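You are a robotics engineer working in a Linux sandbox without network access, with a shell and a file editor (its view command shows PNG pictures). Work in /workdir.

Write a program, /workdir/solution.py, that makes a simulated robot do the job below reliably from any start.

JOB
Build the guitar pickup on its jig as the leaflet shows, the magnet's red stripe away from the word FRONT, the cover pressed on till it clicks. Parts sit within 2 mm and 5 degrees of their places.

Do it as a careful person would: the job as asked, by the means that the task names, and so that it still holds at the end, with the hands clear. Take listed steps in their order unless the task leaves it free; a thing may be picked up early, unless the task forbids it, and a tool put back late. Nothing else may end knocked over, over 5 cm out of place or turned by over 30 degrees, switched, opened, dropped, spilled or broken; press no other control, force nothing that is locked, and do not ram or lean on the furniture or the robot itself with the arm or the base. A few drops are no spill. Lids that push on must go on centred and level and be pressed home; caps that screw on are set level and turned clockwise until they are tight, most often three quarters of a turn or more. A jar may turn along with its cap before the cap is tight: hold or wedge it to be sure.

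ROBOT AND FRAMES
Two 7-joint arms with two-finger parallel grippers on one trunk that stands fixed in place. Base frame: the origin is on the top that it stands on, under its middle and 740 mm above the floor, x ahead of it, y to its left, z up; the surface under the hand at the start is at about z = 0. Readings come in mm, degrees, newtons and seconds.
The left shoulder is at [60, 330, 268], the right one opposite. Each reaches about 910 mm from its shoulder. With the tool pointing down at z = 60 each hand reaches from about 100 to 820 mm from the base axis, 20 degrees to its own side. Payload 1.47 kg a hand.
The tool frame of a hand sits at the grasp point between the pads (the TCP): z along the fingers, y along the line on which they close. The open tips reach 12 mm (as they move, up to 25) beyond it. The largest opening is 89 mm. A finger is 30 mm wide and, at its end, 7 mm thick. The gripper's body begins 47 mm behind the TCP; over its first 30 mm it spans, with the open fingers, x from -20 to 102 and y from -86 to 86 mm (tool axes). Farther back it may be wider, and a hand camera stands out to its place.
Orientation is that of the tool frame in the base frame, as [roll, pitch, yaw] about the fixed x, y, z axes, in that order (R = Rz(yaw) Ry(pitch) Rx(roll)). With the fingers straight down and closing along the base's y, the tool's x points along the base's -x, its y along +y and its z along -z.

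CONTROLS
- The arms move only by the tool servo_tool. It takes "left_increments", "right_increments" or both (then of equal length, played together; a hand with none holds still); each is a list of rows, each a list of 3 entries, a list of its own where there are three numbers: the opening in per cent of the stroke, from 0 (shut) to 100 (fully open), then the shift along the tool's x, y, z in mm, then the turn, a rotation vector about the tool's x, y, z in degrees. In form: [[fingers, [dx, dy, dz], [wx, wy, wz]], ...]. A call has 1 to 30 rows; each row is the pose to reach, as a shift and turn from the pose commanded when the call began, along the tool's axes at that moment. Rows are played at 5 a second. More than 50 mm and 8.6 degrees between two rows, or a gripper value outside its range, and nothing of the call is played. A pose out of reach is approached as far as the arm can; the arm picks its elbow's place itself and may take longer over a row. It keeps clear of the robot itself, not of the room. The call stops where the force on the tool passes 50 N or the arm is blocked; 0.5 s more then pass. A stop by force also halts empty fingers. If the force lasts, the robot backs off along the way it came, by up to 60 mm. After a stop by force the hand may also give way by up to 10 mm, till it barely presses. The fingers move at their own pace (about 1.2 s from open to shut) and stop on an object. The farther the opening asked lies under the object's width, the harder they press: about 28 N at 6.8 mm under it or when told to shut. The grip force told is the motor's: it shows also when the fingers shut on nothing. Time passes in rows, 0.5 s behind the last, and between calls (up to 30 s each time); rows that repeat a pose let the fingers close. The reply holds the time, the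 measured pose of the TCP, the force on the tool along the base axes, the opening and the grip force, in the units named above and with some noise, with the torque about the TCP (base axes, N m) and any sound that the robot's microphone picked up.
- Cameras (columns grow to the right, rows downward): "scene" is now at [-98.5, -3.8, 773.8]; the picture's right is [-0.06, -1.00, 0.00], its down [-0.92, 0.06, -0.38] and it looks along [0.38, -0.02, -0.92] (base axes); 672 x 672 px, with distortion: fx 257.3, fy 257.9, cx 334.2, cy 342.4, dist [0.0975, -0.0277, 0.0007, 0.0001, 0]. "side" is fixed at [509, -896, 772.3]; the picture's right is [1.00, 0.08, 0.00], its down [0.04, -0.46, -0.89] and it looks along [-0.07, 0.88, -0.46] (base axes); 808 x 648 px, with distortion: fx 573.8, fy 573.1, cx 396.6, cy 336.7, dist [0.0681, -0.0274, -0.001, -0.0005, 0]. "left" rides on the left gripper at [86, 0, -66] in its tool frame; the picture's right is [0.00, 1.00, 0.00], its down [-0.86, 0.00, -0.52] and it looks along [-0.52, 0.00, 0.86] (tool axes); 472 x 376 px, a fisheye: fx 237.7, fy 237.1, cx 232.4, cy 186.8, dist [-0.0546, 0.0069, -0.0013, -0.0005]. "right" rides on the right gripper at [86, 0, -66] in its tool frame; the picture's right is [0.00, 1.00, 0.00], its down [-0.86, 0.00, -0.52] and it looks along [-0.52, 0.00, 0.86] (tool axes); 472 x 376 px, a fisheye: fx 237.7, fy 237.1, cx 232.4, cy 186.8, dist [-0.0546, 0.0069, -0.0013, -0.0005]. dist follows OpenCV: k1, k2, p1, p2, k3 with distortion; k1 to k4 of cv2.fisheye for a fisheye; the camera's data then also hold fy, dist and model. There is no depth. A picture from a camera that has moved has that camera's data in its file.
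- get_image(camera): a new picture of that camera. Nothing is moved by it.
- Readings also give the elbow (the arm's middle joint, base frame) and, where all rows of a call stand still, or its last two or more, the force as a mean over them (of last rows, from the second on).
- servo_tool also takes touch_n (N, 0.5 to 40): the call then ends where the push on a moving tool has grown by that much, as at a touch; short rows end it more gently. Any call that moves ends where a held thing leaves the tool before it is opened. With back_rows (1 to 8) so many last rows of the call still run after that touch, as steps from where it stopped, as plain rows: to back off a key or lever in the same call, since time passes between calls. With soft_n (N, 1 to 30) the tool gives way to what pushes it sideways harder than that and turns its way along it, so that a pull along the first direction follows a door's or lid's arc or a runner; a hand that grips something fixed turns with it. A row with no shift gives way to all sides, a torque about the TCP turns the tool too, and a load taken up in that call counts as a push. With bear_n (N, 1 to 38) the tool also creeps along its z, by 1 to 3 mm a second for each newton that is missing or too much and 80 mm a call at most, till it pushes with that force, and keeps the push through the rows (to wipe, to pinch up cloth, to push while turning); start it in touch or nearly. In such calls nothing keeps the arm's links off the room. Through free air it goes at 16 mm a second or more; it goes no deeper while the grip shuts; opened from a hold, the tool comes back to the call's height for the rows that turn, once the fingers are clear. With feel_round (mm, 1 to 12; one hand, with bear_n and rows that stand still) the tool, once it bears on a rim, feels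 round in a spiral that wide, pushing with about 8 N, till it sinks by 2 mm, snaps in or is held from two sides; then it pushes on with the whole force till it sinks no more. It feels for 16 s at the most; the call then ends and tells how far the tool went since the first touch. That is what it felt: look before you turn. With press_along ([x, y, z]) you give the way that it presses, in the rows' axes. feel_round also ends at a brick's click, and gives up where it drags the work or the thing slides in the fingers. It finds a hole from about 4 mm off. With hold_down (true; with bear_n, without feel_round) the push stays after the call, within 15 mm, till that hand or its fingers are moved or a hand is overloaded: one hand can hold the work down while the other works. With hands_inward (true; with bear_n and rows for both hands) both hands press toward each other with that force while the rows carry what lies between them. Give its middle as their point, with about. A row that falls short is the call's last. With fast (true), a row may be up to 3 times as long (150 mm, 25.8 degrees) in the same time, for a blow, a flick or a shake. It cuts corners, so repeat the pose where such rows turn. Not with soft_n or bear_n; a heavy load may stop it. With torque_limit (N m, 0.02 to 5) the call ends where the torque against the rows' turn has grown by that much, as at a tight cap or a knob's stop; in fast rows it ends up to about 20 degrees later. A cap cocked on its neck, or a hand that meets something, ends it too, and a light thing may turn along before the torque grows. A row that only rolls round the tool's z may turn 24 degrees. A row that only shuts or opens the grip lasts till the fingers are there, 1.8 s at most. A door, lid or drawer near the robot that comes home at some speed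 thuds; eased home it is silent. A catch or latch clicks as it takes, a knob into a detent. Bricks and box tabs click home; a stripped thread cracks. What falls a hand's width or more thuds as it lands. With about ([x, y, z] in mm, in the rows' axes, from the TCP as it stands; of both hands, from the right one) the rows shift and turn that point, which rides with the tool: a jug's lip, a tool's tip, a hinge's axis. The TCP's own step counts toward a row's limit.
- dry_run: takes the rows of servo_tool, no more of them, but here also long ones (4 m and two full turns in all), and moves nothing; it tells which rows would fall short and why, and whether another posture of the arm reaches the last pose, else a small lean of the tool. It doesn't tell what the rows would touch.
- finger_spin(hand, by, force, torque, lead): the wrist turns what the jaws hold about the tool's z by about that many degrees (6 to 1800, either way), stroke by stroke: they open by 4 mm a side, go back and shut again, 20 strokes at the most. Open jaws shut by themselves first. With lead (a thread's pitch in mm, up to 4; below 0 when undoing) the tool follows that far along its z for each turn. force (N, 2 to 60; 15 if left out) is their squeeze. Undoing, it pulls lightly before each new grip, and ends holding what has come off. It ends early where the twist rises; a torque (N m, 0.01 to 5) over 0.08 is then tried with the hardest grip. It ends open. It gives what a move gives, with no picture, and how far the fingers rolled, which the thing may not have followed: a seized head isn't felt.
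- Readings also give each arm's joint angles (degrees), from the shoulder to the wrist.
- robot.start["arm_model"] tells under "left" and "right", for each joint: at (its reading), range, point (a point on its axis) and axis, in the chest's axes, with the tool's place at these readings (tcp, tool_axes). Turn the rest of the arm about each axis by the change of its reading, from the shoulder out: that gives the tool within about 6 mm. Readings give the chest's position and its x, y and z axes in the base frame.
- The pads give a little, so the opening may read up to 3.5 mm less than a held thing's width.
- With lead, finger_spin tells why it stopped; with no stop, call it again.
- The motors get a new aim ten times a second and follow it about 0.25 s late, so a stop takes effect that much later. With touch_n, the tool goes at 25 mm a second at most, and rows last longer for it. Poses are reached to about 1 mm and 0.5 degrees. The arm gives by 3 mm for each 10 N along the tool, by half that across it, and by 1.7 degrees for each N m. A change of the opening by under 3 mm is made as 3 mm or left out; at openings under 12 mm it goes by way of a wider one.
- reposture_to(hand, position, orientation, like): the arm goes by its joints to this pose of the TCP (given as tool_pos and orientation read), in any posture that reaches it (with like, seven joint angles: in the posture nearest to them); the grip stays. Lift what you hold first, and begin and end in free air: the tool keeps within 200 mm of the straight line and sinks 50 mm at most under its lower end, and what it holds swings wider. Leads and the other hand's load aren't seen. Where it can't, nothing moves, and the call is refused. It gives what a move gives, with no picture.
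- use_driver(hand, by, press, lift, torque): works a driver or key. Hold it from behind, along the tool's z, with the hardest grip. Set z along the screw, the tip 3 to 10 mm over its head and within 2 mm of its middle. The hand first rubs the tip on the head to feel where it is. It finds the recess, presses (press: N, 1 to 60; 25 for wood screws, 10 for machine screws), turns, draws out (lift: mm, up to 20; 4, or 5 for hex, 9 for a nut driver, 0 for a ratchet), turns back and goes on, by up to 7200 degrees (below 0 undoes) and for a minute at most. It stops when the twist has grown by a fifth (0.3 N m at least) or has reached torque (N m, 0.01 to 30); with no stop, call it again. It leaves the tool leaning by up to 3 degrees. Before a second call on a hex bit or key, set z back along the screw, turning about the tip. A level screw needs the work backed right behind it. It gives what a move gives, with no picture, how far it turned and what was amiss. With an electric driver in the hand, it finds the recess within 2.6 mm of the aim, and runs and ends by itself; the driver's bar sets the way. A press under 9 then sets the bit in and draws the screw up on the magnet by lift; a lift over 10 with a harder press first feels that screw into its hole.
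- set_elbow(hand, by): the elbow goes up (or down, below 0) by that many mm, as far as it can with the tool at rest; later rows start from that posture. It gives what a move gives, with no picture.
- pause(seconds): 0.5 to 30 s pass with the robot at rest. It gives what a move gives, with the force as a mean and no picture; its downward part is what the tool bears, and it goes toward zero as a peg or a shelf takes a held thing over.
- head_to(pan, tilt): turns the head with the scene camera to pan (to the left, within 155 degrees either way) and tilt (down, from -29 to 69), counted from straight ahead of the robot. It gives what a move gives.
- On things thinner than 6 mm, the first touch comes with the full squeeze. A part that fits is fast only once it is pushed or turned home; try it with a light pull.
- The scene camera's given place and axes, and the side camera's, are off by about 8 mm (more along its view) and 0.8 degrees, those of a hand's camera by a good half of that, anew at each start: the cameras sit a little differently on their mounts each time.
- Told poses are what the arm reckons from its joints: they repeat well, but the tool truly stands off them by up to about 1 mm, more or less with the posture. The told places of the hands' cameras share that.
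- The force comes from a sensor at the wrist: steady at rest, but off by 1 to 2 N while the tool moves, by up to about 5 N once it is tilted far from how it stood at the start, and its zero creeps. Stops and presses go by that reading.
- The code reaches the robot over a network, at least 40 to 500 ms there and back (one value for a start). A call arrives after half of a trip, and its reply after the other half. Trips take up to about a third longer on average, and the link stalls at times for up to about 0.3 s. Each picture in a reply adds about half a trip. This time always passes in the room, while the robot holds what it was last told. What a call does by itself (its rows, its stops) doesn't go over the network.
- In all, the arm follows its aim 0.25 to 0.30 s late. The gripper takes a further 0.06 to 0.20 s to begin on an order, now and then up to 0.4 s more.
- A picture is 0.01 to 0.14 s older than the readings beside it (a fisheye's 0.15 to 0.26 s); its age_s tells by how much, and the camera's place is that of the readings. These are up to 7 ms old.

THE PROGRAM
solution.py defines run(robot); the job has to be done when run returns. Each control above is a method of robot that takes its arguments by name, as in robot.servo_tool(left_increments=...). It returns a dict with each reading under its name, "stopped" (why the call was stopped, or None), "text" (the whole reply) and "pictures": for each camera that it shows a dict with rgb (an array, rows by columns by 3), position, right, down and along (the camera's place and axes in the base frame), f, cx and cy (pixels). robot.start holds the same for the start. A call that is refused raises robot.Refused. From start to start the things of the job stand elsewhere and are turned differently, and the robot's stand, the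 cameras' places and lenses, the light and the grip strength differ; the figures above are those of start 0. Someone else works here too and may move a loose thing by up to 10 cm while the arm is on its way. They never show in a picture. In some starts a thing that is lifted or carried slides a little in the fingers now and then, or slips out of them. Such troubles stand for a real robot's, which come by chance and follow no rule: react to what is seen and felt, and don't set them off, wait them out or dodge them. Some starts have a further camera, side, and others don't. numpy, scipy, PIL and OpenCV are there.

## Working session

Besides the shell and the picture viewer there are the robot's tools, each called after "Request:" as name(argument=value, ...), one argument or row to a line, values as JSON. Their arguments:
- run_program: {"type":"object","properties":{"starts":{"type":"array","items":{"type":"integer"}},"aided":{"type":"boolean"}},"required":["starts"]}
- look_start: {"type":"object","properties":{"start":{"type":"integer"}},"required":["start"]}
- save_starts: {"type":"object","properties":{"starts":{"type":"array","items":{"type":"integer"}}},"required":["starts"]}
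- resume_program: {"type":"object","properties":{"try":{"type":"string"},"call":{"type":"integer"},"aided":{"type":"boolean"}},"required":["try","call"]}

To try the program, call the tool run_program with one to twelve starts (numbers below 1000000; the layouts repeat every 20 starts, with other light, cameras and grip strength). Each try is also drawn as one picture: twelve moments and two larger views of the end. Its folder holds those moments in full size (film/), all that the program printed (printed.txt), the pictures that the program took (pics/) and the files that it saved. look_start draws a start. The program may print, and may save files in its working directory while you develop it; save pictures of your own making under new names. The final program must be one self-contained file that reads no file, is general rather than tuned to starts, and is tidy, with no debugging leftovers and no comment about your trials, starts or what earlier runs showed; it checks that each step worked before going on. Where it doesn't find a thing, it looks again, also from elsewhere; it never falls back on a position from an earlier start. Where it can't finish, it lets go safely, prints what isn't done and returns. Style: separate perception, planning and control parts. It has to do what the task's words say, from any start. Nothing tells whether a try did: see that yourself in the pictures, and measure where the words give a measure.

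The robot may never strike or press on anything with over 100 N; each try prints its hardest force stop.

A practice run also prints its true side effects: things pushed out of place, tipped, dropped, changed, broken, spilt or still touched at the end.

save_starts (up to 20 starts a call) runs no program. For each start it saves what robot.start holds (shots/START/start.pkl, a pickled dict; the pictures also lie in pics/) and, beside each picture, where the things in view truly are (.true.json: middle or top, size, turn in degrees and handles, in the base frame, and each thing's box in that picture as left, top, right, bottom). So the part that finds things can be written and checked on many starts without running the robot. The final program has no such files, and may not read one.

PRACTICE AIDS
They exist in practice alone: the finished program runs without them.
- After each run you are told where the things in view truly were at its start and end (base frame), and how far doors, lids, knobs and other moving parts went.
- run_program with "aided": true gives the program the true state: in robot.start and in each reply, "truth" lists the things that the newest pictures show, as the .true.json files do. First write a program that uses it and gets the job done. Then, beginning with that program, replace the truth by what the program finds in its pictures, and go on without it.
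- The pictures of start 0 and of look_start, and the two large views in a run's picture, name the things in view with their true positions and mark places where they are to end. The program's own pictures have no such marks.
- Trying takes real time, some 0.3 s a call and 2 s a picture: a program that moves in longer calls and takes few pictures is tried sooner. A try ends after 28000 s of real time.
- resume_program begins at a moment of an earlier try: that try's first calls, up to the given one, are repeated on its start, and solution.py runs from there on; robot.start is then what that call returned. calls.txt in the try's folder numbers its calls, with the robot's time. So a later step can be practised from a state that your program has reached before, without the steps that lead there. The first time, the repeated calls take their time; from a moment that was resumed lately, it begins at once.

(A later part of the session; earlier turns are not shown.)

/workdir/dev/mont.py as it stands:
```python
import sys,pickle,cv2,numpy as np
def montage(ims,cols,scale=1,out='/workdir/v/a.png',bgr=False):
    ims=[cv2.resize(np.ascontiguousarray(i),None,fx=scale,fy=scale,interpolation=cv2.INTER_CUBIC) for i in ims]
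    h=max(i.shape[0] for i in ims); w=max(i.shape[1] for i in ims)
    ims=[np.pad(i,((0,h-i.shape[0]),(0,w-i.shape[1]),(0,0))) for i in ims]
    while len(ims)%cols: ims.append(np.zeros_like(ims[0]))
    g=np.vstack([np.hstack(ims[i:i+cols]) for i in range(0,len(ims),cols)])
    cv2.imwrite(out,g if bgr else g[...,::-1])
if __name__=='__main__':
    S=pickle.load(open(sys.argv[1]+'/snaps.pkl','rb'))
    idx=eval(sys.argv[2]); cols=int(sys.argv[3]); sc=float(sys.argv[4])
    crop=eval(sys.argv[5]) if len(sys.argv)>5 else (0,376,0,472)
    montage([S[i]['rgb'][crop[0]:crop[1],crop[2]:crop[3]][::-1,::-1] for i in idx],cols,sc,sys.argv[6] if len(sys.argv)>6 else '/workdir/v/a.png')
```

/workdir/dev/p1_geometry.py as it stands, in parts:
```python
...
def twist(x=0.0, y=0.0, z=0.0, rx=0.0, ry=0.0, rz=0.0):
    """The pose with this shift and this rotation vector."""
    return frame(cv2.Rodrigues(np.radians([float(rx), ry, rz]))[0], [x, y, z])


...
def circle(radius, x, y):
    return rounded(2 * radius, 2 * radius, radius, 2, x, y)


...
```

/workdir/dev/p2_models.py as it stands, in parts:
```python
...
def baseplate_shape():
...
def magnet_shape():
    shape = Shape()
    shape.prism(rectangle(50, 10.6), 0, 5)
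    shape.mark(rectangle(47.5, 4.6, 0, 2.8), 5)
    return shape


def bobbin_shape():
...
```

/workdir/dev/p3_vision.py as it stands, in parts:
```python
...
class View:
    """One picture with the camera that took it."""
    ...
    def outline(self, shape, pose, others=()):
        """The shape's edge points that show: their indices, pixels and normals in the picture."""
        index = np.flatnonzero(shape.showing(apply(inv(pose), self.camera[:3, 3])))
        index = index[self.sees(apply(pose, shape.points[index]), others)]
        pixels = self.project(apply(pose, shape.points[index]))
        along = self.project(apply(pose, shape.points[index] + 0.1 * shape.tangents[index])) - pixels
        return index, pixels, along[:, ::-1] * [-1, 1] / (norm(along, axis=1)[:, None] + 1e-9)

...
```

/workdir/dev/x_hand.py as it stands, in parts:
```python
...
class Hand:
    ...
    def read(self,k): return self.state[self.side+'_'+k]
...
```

```bash
cd /workdir; grep -v "^EXTRA \['stops so far: 1, the hardest at 51 N'\]" runs/008_start19/printed.txt | cut -c1-260; python3 -c "
import pickle
S=pickle.load(open('runs/008_start19/snaps.pkl','rb'))
for i,s in enumerate(S): print(i,s['tag'],s['side'],s['tool'][:3,3].round(1),s['opening'])
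"; python3 dev/mont.py runs/008_start19 "list(range(24,len(S)))" 4 1 "(0,376,0,472)" v/a.png
```

```text
pad z 35.3 [-0.1, -0.4, 0.8] stopped in row 9 (right hand): the force on the tool changed by as much as was asked; the commanded pose now lies on the row's line, as far along as the tool got
right jig [296.56  -9.91   9.3   -0.35  -0.4  -90.11] mount [ 0.14 -5.56 12.19 -0.12  0.48  0.04] [0.77, 0.97, 0.96, 0.92, 0.99, 0.98]
pad z 34.8 [-0.2, 0.3, 1.1] stopped in row 9 (left hand): the force on the tool changed by as much as was asked; the commanded pose now lies on the row's line, as far along as the tool got
left jig [295.48 -10.56   8.8    0.13  -0.08 -89.84] mount [-1.18 -3.05 -7.25 -0.79 -0.18 -0.07] [0.88, 0.98, 0.85, 0.85, 0.87, 0.93]
plate [157.37  95.69   0.59   1.02   0.49 -85.06] [0.89, 0.8]
   creep [ 0.07  0.04 -2.51 -0.02  0.19  0.04] [-0.3, 0.2, 2.3] 42.5 
   creep [-0.02 -0.17 -2.6   0.08  0.19  0.04] [-1.1, 0.2, 2.3] 42.1 stopped in row 1 (left hand): the force on the tool changed by as much
 grip 24 30.8 22.0 [-0.6, 0.8, 4.0]
held0 [   0.09    0.27   32.21 -179.92   -0.29    0.46]
 lifted 30.8 [-0.3, -0.1, 0.2]
held1 [  -0.32   -2.11   31.52 -177.6    -0.09   -0.14] 0.7416879795396419 free [  -0.79   -2.65   30.73 -175.97    0.4    -0.33]
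   creep [  0.06  -0.47 -14.38   0.17   0.43   0.  ] [0.5, -0.3, 0.0] 30.8 
   creep [  0.15  -0.4  -12.88   0.27  -0.07  -0.08] [0.2, -0.3, -0.3] 30.8 
   creep [ -0.25  -0.33 -11.28  -0.23  -0.17   0.03] [0.5, -0.1, 0.2] 30.8 
   creep [-0.06 -0.75 -9.36 -0.03 -0.07  0.02] [3.1, -0.7, 0.2] 30.8 
   creep [ 0.04 -0.41 -8.38  0.17 -0.07  0.02] [2.5, -0.4, 1.1] 30.8 
   creep [ 0.04 -0.33 -6.58  0.17 -0.07  0.02] [2.5, 0.0, 0.9] 30.8 
   creep [ 0.03 -0.48 -5.47 -0.13  0.43  0.  ] [2.7, -0.3, 2.1] 30.8 
   creep [ 0.23 -0.16 -5.08  0.37 -0.07  0.02] [3.8, 0.1, 3.0] 30.8 
   creep [ 0.33  0.04 -4.99  0.47 -0.17  0.03] [2.7, 2.1, 7.7] 30.8 
   creep [ 0.43 -0.16 -5.08 -0.03 -0.07  0.02] [1.8, 1.4, 10.1] 30.8 
   creep [ 0.63 -0.15 -4.88  0.07 -0.07  0.02] [0.1, 2.9, 14.4] 30.8 
   creep [ 0.73 -0.15 -4.78  0.07 -0.07  0.02] [-0.7, 4.2, 17.2] 30.8 
   creep [ 0.73 -0.24 -4.68  0.17  0.03  0.02] [-2.2, 4.1, 21.0] 30.8 
   creep [ 0.83 -0.34 -4.67  0.17  0.03  0.02] [-2.9, 5.1, 23.5] 30.8 
   creep [ 0.83 -0.34 -4.57  0.37  0.13  0.02] [-2.5, 4.5, 26.6] 30.8 
   creep [ 1.03 -0.73 -4.35 -0.13  0.13  0.02] [-3.1, 5.9, 29.0] 30.8 
   creep [ 1.03 -0.82 -4.25 -0.03  0.23  0.01] [-3.1, 5.3, 32.1] 30.8 
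   creep [ 1.13 -0.92 -4.25  0.07  0.23  0.01] [-3.7, 6.3, 34.6] 30.8 
   creep [ 1.13 -0.92 -4.15  0.17  0.33  0.11] [-3.4, 5.8, 37.6] 30.8 
   creep [ 1.23 -0.82 -4.15  0.37  0.33  0.01] [-2.2, 5.0, 38.4] 30.8 
   creep [ 1.23 -0.82 -4.15  0.37  0.33 -0.09] [-3.0, 3.9, 40.0] 30.8 
   creep [ 1.43 -0.91 -4.05  0.27  0.13  0.02] [-2.7, 5.8, 43.9] 30.8 
   creep [ 1.53 -0.91 -3.95  0.47  0.13  0.02] [-2.4, 5.3, 47.2] 30.8 
   creep [ 1.23 -0.55 -4.76  0.27  0.13  0.02] [-0.4, 0.5, 3.2] 30.8 stopped in row 1 (left hand): the force on the tool passed its limit a
seat err [ 1.29  0.48  1.79  0.27 -0.13 -0.02]
['t: 127.9', 'stops so far: 1, the hardest at 51 N', 'stopped in row 1 (left hand): the force on the tool passed its limit at 51 N (the readings are from after the stop); the commanded pose is now the measured one']
 grip 39 38.6 0.0 [-0.4, -0.2, 0.6]
plate on jig [295.77 -11.09  27.32   1.16   0.76 -89.56] [0.83, 0.9]
plate in jig [ 0.55  0.33 18.52  1.03  0.84  0.28]
magnet [340.56 129.95  17.12   0.34  -0.38  89.97] [0.98, 0.98]
   creep [ 0.74 -0.13 -1.91  0.06  0.12 -0.23] [0.1, -0.3, 0.7] 21.1 
   creep [ 0.63  0.08 -0.21  0.06  0.12 -0.23] [-0.1, -0.2, 0.7] 21.1 
 grip 3 11.3 21.2 [0.1, -0.4, 0.8]
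held0 [   0.23   -0.98   27.38 -179.94   -0.12    0.23]
 lifted 11.3 [-0.1, -0.1, 0.5]
held1 [   1.02   -0.89   27.33 -179.9    -0.84   -0.21] 0.7560975609756098 free [   1.89   -0.88   28.98 -179.84   -2.29   -0.17]
   creep [ -0.1   -0.13 -12.39  -0.06   0.03   0.12] [-0.1, 0.1, 0.6] 10.9 
   creep [ -0.3   -0.29 -10.78  -0.06   0.03   0.12] [-0.1, 0.5, 0.5] 10.9 
   creep [ 0.1  -0.04 -8.49 -0.06  0.03  0.12] [-0.4, 0.0, 0.7] 10.9 
   creep [-0.1  -0.22 -7.68 -0.06  0.03  0.12] [0.0, 0.1, 0.7] 10.9 
   creep [ 0.1  -0.17 -5.48 -0.06  0.03  0.12] [0.1, -0.1, 0.6] 10.9 
   creep [ 0.1  -0.17 -5.48 -0.06  0.02 -0.38] [-0.1, -0.2, 1.2] 10.9 stopped in row 1 (left hand): the force on the tool changed by as much
seat err [ 0.06  0.07  2.48 -0.06 -0.02  0.38]
['t: 194.6', 'stops so far: 1, the hardest at 51 N', "stopped in row 1 (left hand): the force on the tool changed by as much as was asked; the commanded pose now lies on the row's line, as far along as the tool got"]
 grip 18 17.9 0.0 [0.3, -0.6, 1.7]
magnet on jig [294.59 -11.69  37.11   0.17  -0.51 -89.33] [0.81, 0.91]
magnet in plate [ 0.46 -0.99  9.81 -0.99 -1.27  0.25]
black coil bobbin [446.43  55.04   1.13   1.41  -0.05 145.15] [0.85, 0.83]
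   creep [ 0.31 -0.51 -2.95 -0.35 -0.21  0.25] [0.1, 0.6, 3.3] 68.6 
   creep [ 0.07 -0.34 -3.16 -0.05  0.19 -0.05] [0.1, 0.1, 2.0] 68.6 stopped in row 1 (left hand): the force on the tool changed by as much
 grip 50 57.7 27.6 [0.1, 0.5, 4.4]
held0 [ -0.73   5.34  28.25 179.85   0.01  90.05]
 lifted 57.7 [0.2, -0.6, 0.1]
held1 [ -0.07   4.32  27.81 179.73  -1.34  89.99] 0.8120300751879699 free [ -0.12   3.65  27.35 179.61  -1.95  90.2 ]
   creep [ -0.4   -0.21 -14.63   0.23   0.22   0.04] [0.4, -0.2, 0.8] 57.7 
   creep [ -0.01   0.16 -12.72  -0.27  -0.38   0.03] [0.2, 0.0, 0.7] 57.7 
   creep [ -0.41   0.23 -11.52   0.13   0.12  -0.06] [0.1, -0.3, 0.4] 57.7 
   creep [  0.09  -0.27 -11.33   0.23  -0.08   0.04] [-0.1, -0.1, 0.9] 57.7 stopped in row 1 (left hand): the force on the tool changed by as much
seat err [-0.48 -0.15  8.33 -0.08  0.23 -0.03]
['t: 251.6', 'stops so far: 1, the hardest at 51 N', "stopped in row 1 (left hand): the force on the tool changed by as much as was asked; the commanded pose now lies on the row's line, as far along as the tool got"]
 grip 65 64.7 0.0 [0.1, -0.2, 0.5]
bobbin on jig [287.89 -10.3   41.1    0.09   2.25  88.77] [0.36, 0.38]
bobbin in plate [ -1.04  -7.59  13.92   1.23   3.05 178.38]
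cream coil bobbin [ 202.09  -10.97   10.65    2.37    0.48 -122.98] [0.89, 0.87]
   creep [ 0.65  0.06 -2.34  0.02  0.13 -0.  ] [0.9, 0.0, 0.5] 67.5 
   creep [-0.8   0.23  0.5   0.02  0.13 -0.  ] [0.1, -0.3, 0.5] 67.5 
 grip 50 57.7 26.8 [0.5, -0.4, 0.6]
held0 [   0.12    4.37   22.79 -179.98    0.07   89.9 ]
 lifted 57.7 [0.6, -0.1, 0.2]
held1 [ -0.11   2.99  22.22 179.98   0.62  89.78] 0.69140625 free [ -0.25  -1.36  18.1  178.01  -0.24  91.84]
   creep [  1.12   0.75 -19.16  -0.44   0.27  -0.09] [0.3, -0.2, 7.5] 57.7 
   creep [  1.32   1.05 -19.26   0.06   0.17   0.01] [0.4, 0.3, 9.8] 57.7 
   creep [  1.21   1.05 -19.16  -0.24   0.17   0.01] [0.6, 0.1, 13.0] 57.7 
   creep [  1.01   0.96 -18.96  -0.44   0.27  -0.09] [1.1, -1.1, 13.9] 57.7 
   creep [  1.41   0.77 -18.15  -0.04  -0.13   0.02] [0.9, 0.3, 16.5] 57.7 
   creep [  1.1    0.67 -17.86  -0.04  -0.03   0.02] [1.6, 0.9, 19.5] 58.1 
   creep [  0.4    0.67 -17.46  -0.04   0.27   0.01] [2.1, -1.2, 20.0] 58.1 
   creep [ -0.02   0.2  -15.26   0.16   0.17   0.01] [2.5, 0.1, 19.2] 57.7 
   creep [  0.08   0.11 -14.56  -0.04  -0.03   0.02] [3.3, -0.9, 19.5] 57.7 
   creep [  0.55  -0.25 -11.85  -0.04  -0.13   0.02] [2.1, -0.1, 20.2] 57.7 
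   creep [  0.35  -0.05 -11.75  -0.04  -0.13   0.02] [2.6, 1.5, 22.5] 57.7 
   creep [  0.15   0.25 -11.76  -0.24  -0.03   0.02] [2.0, 0.6, 23.9] 57.7 
   creep [ -0.06   1.06 -10.77   0.06   0.27   0.01] [0.4, 1.8, 26.7] 57.7 
   creep [ 0.03  1.07 -9.87 -0.14 -0.03  0.12] [0.9, 0.5, 27.2] 57.7 
   creep [-0.17  0.98 -9.47 -0.34  0.07  0.01] [1.7, -1.0, 27.5] 57.7 
   creep [-0.18  0.79 -8.57 -0.24  0.07  0.11] [1.0, -2.0, 29.4] 57.7 
   creep [ 0.1   0.41 -6.76  0.26 -0.03  0.22] [0.9, -2.4, 28.5] 57.7 
   creep [ 0.2   0.02 -6.35  0.36 -0.34 -0.08] [-0.7, -1.3, 31.3] 57.7 
   creep [ 0.2  -0.18 -5.95  0.36 -0.03  0.02] [0.1, -1.0, 33.6] 58.1 
   creep [-0.94 -0.83 -2.15  0.06 -0.14 -0.08] [0.4, -0.2, 0.3] 57.7 stopped in row 1 (left hand): the force on the tool changed by as much
seat err [-0.82 -1.02 -0.83 -0.13  0.06  0.08]
['t: 327.1', 'stops so far: 1, the hardest at 51 N', "stopped in row 1 (left hand): the force on the tool changed by as much as was asked; the commanded pose now lies on the row's line, as far along as the tool got"]
 grip 65 64.7 0.1 [0.3, -0.2, 0.9]
bobbin on jig [303.27 -11.2   44.54   4.28   7.57 -85.94] [0.39, 0.3]
bobbin in plate [-0.07  7.84 17.07  3.07  6.88  3.47]
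cover [ 294.17 -150.22    9.7     0.07    0.38   89.91] [1.0, 0.85]
   creep [-0.5   0.09 -1.44 -0.17 -0.02  0.01] [0.4, -0.4, -0.3] 46.0 
   creep [ 0.51  0.49 -0.44 -0.17 -0.02  0.01] [0.6, -0.3, -0.2] 46.0 
 grip 28 35.5 27.4 [0.5, -0.1, 0.1]
held0 [  0.51  -0.49  32.5  179.83   0.02  -0.01]
 lifted 35.5 [0.5, -0.2, -0.5]
held1 [  0.39   0.71  32.35 179.84   0.04  -0.18] 0.8683274021352313 free [  0.36   0.71  32.3  179.84   0.07  -0.2 ]
   creep [ -0.18   0.45 -25.24  -0.06  -0.    -0.01] [0.6, -0.1, -0.4] 35.5 
   creep [  0.01   0.33 -23.84  -0.06  -0.    -0.01] [0.7, -0.1, -0.4] 35.5 
   creep [  0.1   -0.69 -22.15  -0.06  -0.    -0.01] [0.4, -0.3, -0.2] 35.5 
   creep [ -0.01   0.49 -20.74  -0.06  -0.    -0.01] [0.3, -0.3, -0.3] 35.5 
   creep [ -0.22  -0.43 -19.25   0.34  -0.     0.09] [0.5, -0.9, -0.5] 35.5 
   creep [ -0.23   0.24 -17.54  -0.06  -0.    -0.01] [0.8, -0.1, -0.6] 35.5 
   creep [  0.16   0.32 -15.94  -0.06  -0.    -0.01] [0.7, -0.1, -0.6] 35.5 
   creep [  0.24  -0.71 -13.85  -0.06  -0.    -0.01] [0.5, -0.4, -0.1] 35.5 
   creep [  0.14   0.27 -12.54  -0.06  -0.    -0.01] [0.8, -0.1, -0.6] 35.5 
   creep [ -0.07   0.25 -11.24  -0.06  -0.1   -0.01] [0.5, -0.4, -0.1] 35.5 
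   creep [ 0.21  0.13 -9.64  0.44 -0.   -0.01] [0.5, -0.6, -0.2] 35.5 
   creep [-0.1  -0.1  -7.64 -0.06 -0.1  -0.01] [0.8, -0.4, -0.4] 35.5 
   creep [ 0.19 -0.22 -6.74 -0.16 -0.1  -0.01] [0.4, -0.5, 1.1] 35.5 
   creep [ 0.29 -0.02 -6.64 -0.06 -0.31  0.29] [0.2, -0.9, 1.6] 35.5 stopped in row 1 (right hand): the force on the tool changed by as muc
seat err [ 0.1   0.04  3.64 -0.06  0.31 -0.29]
['t: 402.6', 'stops so far: 1, the hardest at 51 N', "stopped in row 1 (right hand): the force on the tool changed by as much as was asked; the commanded pose now lies on the row's line, as far along as the tool got"]
bear 12 [ 1.22 -0.06  2.24 -0.26  0.61 -0.18] [-2.6, -3.6, 12.1] None
bear 20 [ 2.04 -0.03  1.22  0.14  0.2  -0.09] [-4.6, -6.2, 20.9] None
bear 30 [ 3.45 -0.17 -4.49 -0.06  0.1  -0.19] [-4.3, -5.1, 22.7] None
 grip 43 42.5 0.0 [0.6, -0.5, -0.4]
cover on jig [296.75 -10.31  33.77  -0.84   8.75  89.14] [0.86, 0.82]
cover in plate [ -0.07  -0.17   5.95  -0.16   9.2  179.07]
0 cal right [280.4  -9.7  85.2] 88.9
1 cal right [339.8  43.3 150. ] 88.9
2 cal right [295.4   9.5  85.1] 88.9
3 cal right [294.8 -50.4 169.2] 88.9
4 cal right [259.5  26.1 130.4] 88.9
5 cal right [310.4 -10.3  85.3] 88.9
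6 cal left [279.9  -9.7  84.8] 88.9
7 cal left [249.8  43.8 149.1] 88.9
8 cal left [295.7 -30.2  85. ] 88.9
9 cal left [294.6  30.1 169.9] 88.9
10 cal left [330.7  25.7 130.5] 88.9
11 cal left [310.1 -10.5  84.5] 88.9
12 plate left [150.2  88.8  55.6] 88.9
13 plate left [158.   86.2  55. ] 88.9
14 plate held left [295.1 -11.2  76. ] 30.8
15 plate seated left [293.6 -11.4  59.6] 30.8
16 plate on jig left [295.  -20.3  82. ] 88.9
17 plate on jig left [286.3 -14.8  80.8] 88.9
18 magnet left [347.3 136.9  72.4] 88.9
19 magnet left [340.3 139.7  72. ] 88.9
20 magnet held left [293.3 -12.   78.2] 10.9
21 magnet seated left [294.2 -12.7  66.8] 10.9
22 magnet on jig left [296.1 -21.3  92.3] 88.5
23 magnet on jig left [286.6 -16.1  91.9] 88.5
24 black coil bobbin left [435.6  54.3  54.8] 88.5
25 black coil bobbin left [440.1  48.3  54.5] 88.5
26 black coil bobbin held left [282.1 -12.5  87.4] 57.7
27 black coil bobbin seated left [282.8 -12.3  78. ] 57.7
28 bobbin on jig left [287.6 -21.4  96.7] 88.9
29 bobbin on jig left [279.3 -16.5  97.9] 88.9
30 cream coil bobbin left [202.9 -20.   64. ] 88.9
31 cream coil bobbin left [209.2 -15.3  63.9] 88.9
32 cream coil bobbin held left [306.  -12.1  81.3] 57.7
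33 cream coil bobbin seated left [304.8 -10.6  63.7] 57.7
34 bobbin on jig left [303.4 -21.1  97.2] 88.9
35 bobbin on jig left [293.8 -16.5  97.5] 88.9
36 cover right [ 300.4 -143.3   64.5] 88.9
37 cover right [ 293.  -140.4   64.1] 88.9
38 cover held right [297.2 -10.1  94.6] 35.5
39 cover seated right [295.7 -10.   71.3] 35.5
40 pressed right [296.   -6.7  63.2] 35.5
41 cover on jig right [297.4  -0.3  89.6] 88.9
42 cover on jig right [288.6  -5.2  90.8] 88.9
```

View /workdir/v/a.png

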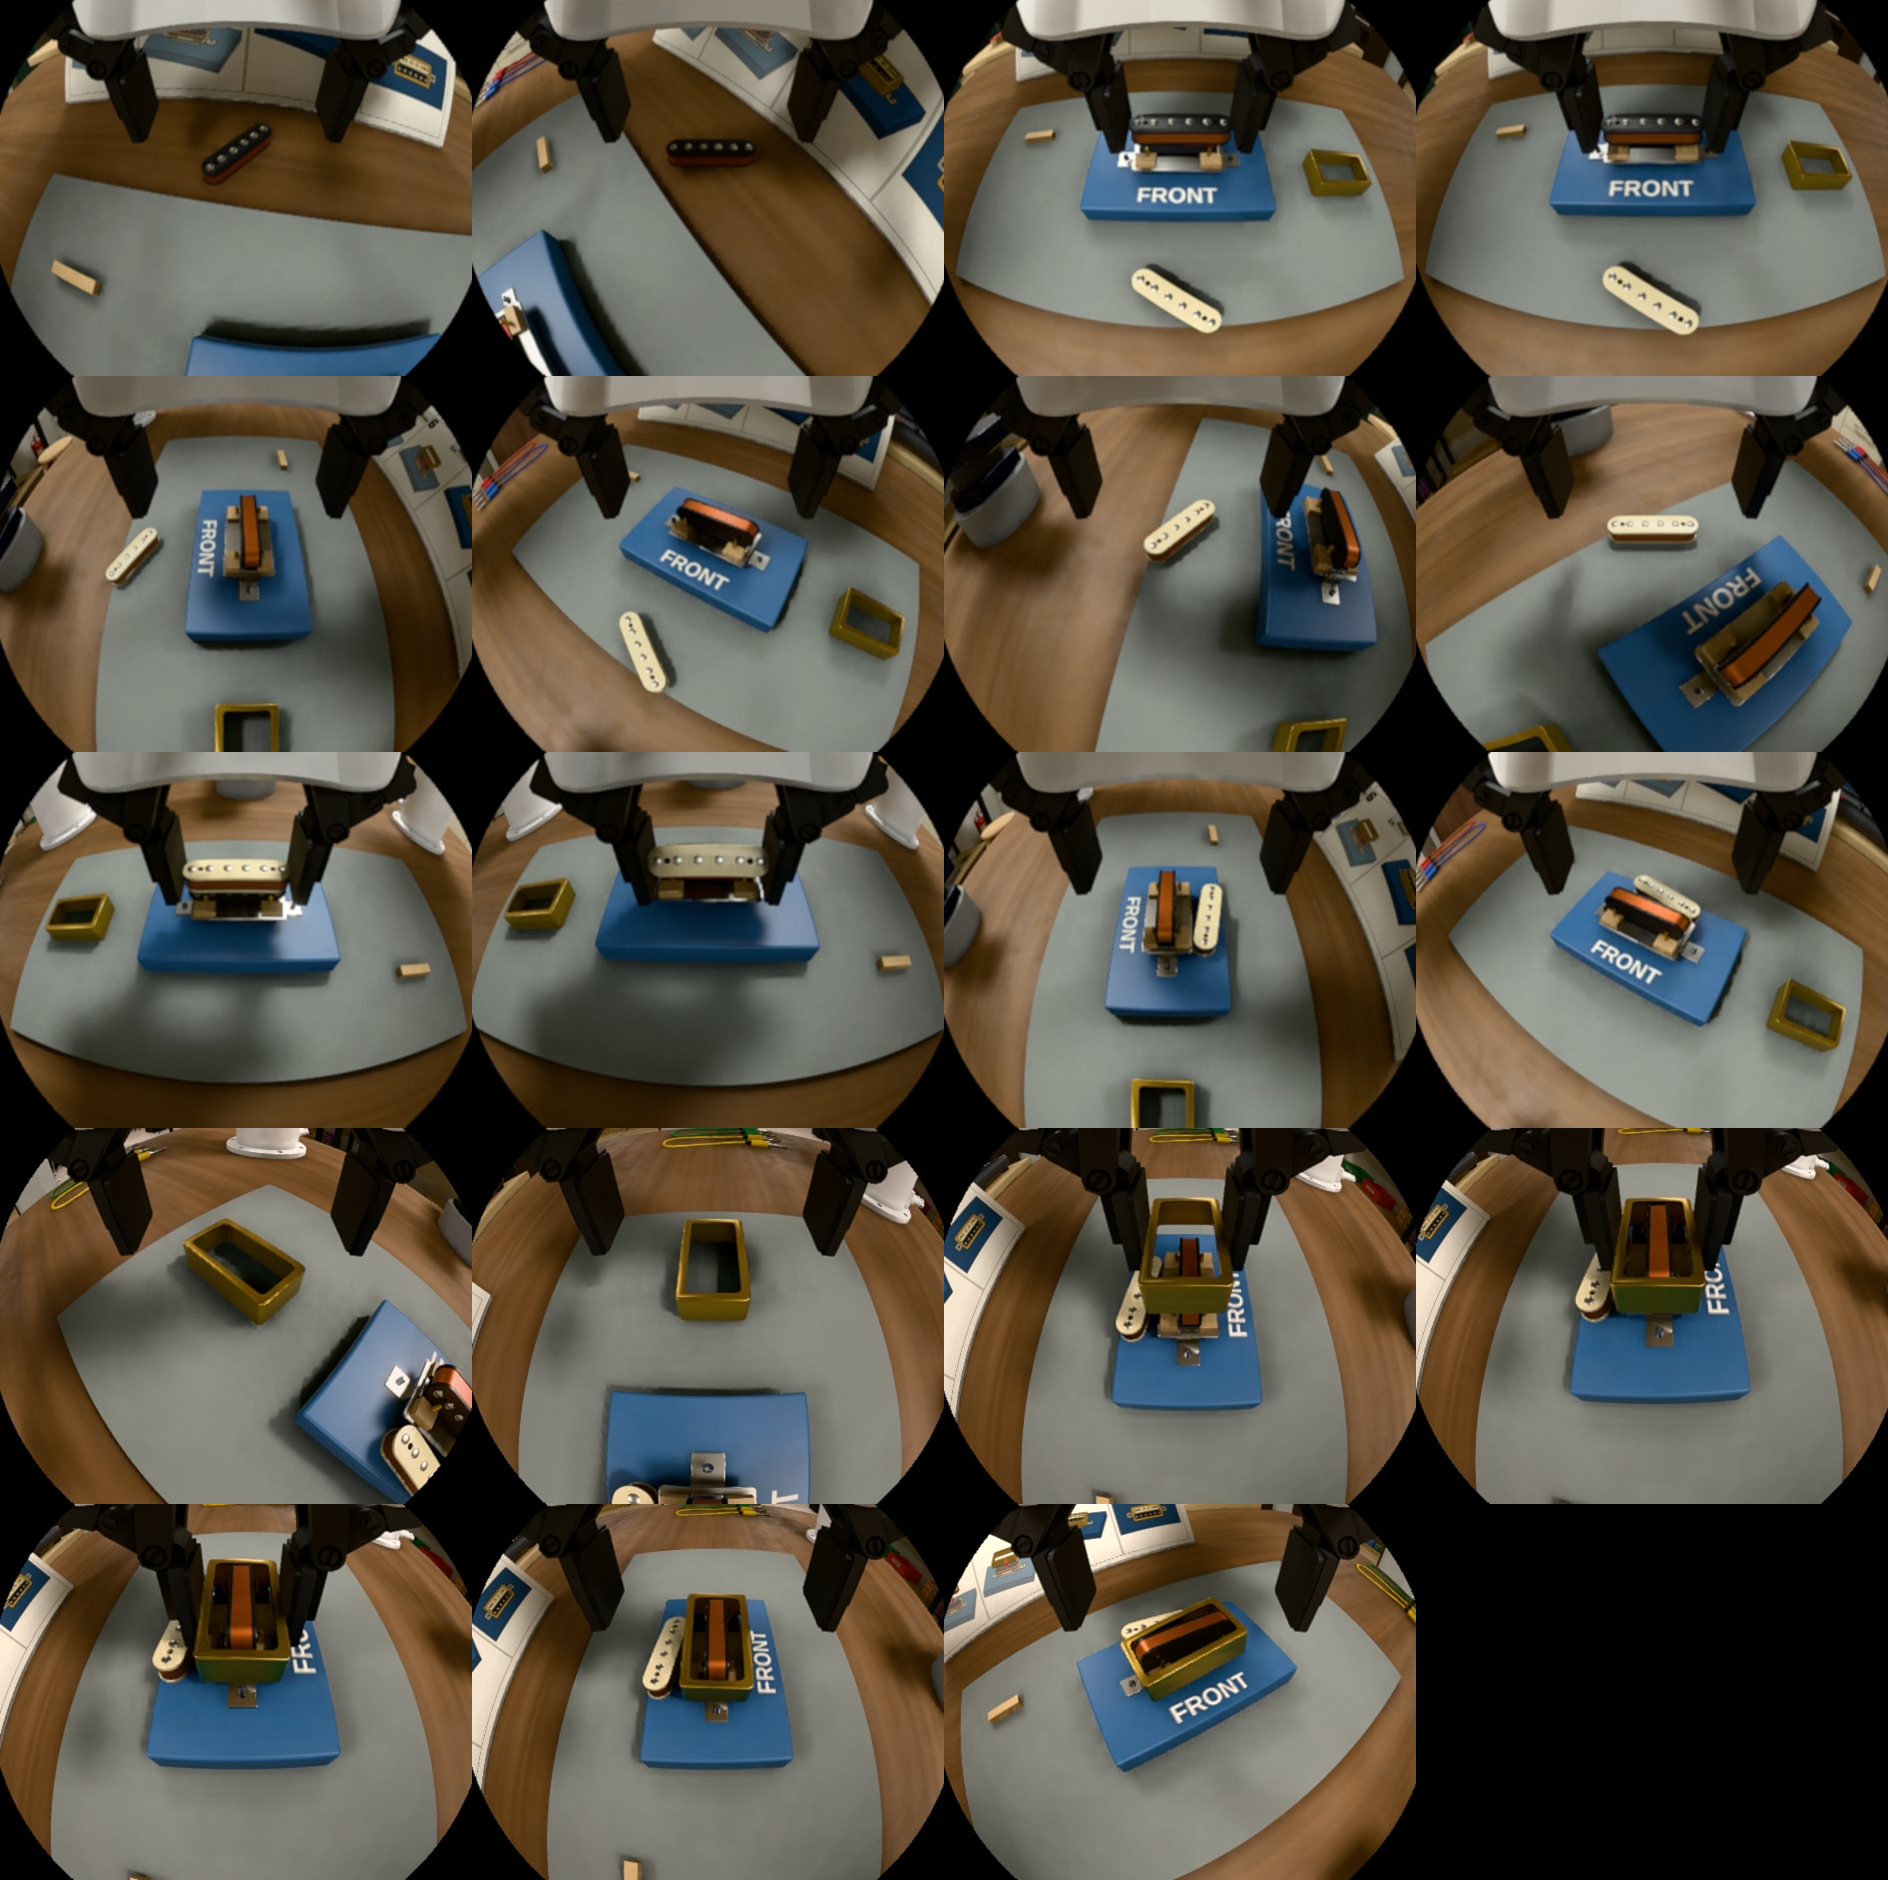

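```bash
cd /workdir; cat > dev/lib.py <<'E'
import sys,pickle,os
_d=os.path.dirname(os.path.abspath(__file__))
for _f in os.environ.get('PARTS','p1_geometry p2_models p3_vision').split():
    exec(compile(open(f'{_d}/{_f}.py').read(),f'{_d}/{_f}.py','exec'))
sys.path.insert(0,_d)
from mont import montage
np.set_printoptions(suppress=True,precision=2,linewidth=200)
def show(T): return np.round(np.r_[T[:3,3],Rotation.from_matrix(T[:3,:3]).as_euler('xyz',degrees=True)],2)
def snaps(run):
    S=pickle.load(open(f'/workdir/runs/{run}/snaps.pkl','rb'))
    mounts={s['side']:s['mount'] for s in S if s['mount'] is not None}
    return S,[View(s,s['tool'],s['opening'],mounts.get(s['side'])) for s in S]
def overlay(view,things,zoom=6,pad=12,others=(),box=None,dots=True,gain=1.0):
    pts=[view.outline(s,p,[o for o in [*things,*others] if o[0] is not s or o[1] is not p])[1] for s,p in things]
    allp=np.vstack(pts)
    if box is None:
        lo=np.maximum(allp.min(0)-pad,0).astype(int); hi=(allp.max(0)+pad).astype(int)
    else: lo,hi=np.array(box[:2]),np.array(box[2:])
    im=np.clip(255*(view.image[lo[1]:hi[1],lo[0]:hi[0]]/255)**(1/gain),0,255).astype(np.uint8)
    im=cv2.resize(im,None,fx=zoom,fy=zoom,interpolation=cv2.INTER_CUBIC)
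    if dots:
      for k,p in enumerate(pts):
        for q in p:
            cv2.circle(im,tuple(np.round(((q-lo+0.5)*zoom-0.5)*16).astype(int)),20,[(0,255,0),(255,0,255),(0,255,255),(255,255,0)][k%4],-1,cv2.LINE_AA,4)
    return np.ascontiguousarray(im[::-1,::-1])
E
cat > dev/t1.py <<'E'
from lib import *
S,V=snaps('008_start19')
J=twist(295.48,-10.56,8.8,rz=-89.84)
plate,bob,mag=baseplate_shape(),bobbin_shape(),magnet_shape()
B=J@twist(z=17.5)
ims=[]
for i in (16,17): ims+= [overlay(V[i],[(plate,B)],7,dots=False,gain=1.4),overlay(V[i],[(plate,B)],7,gain=1.4)]
montage(ims,2)
E
python3 dev/t1.py
```

```text
(no output)
```

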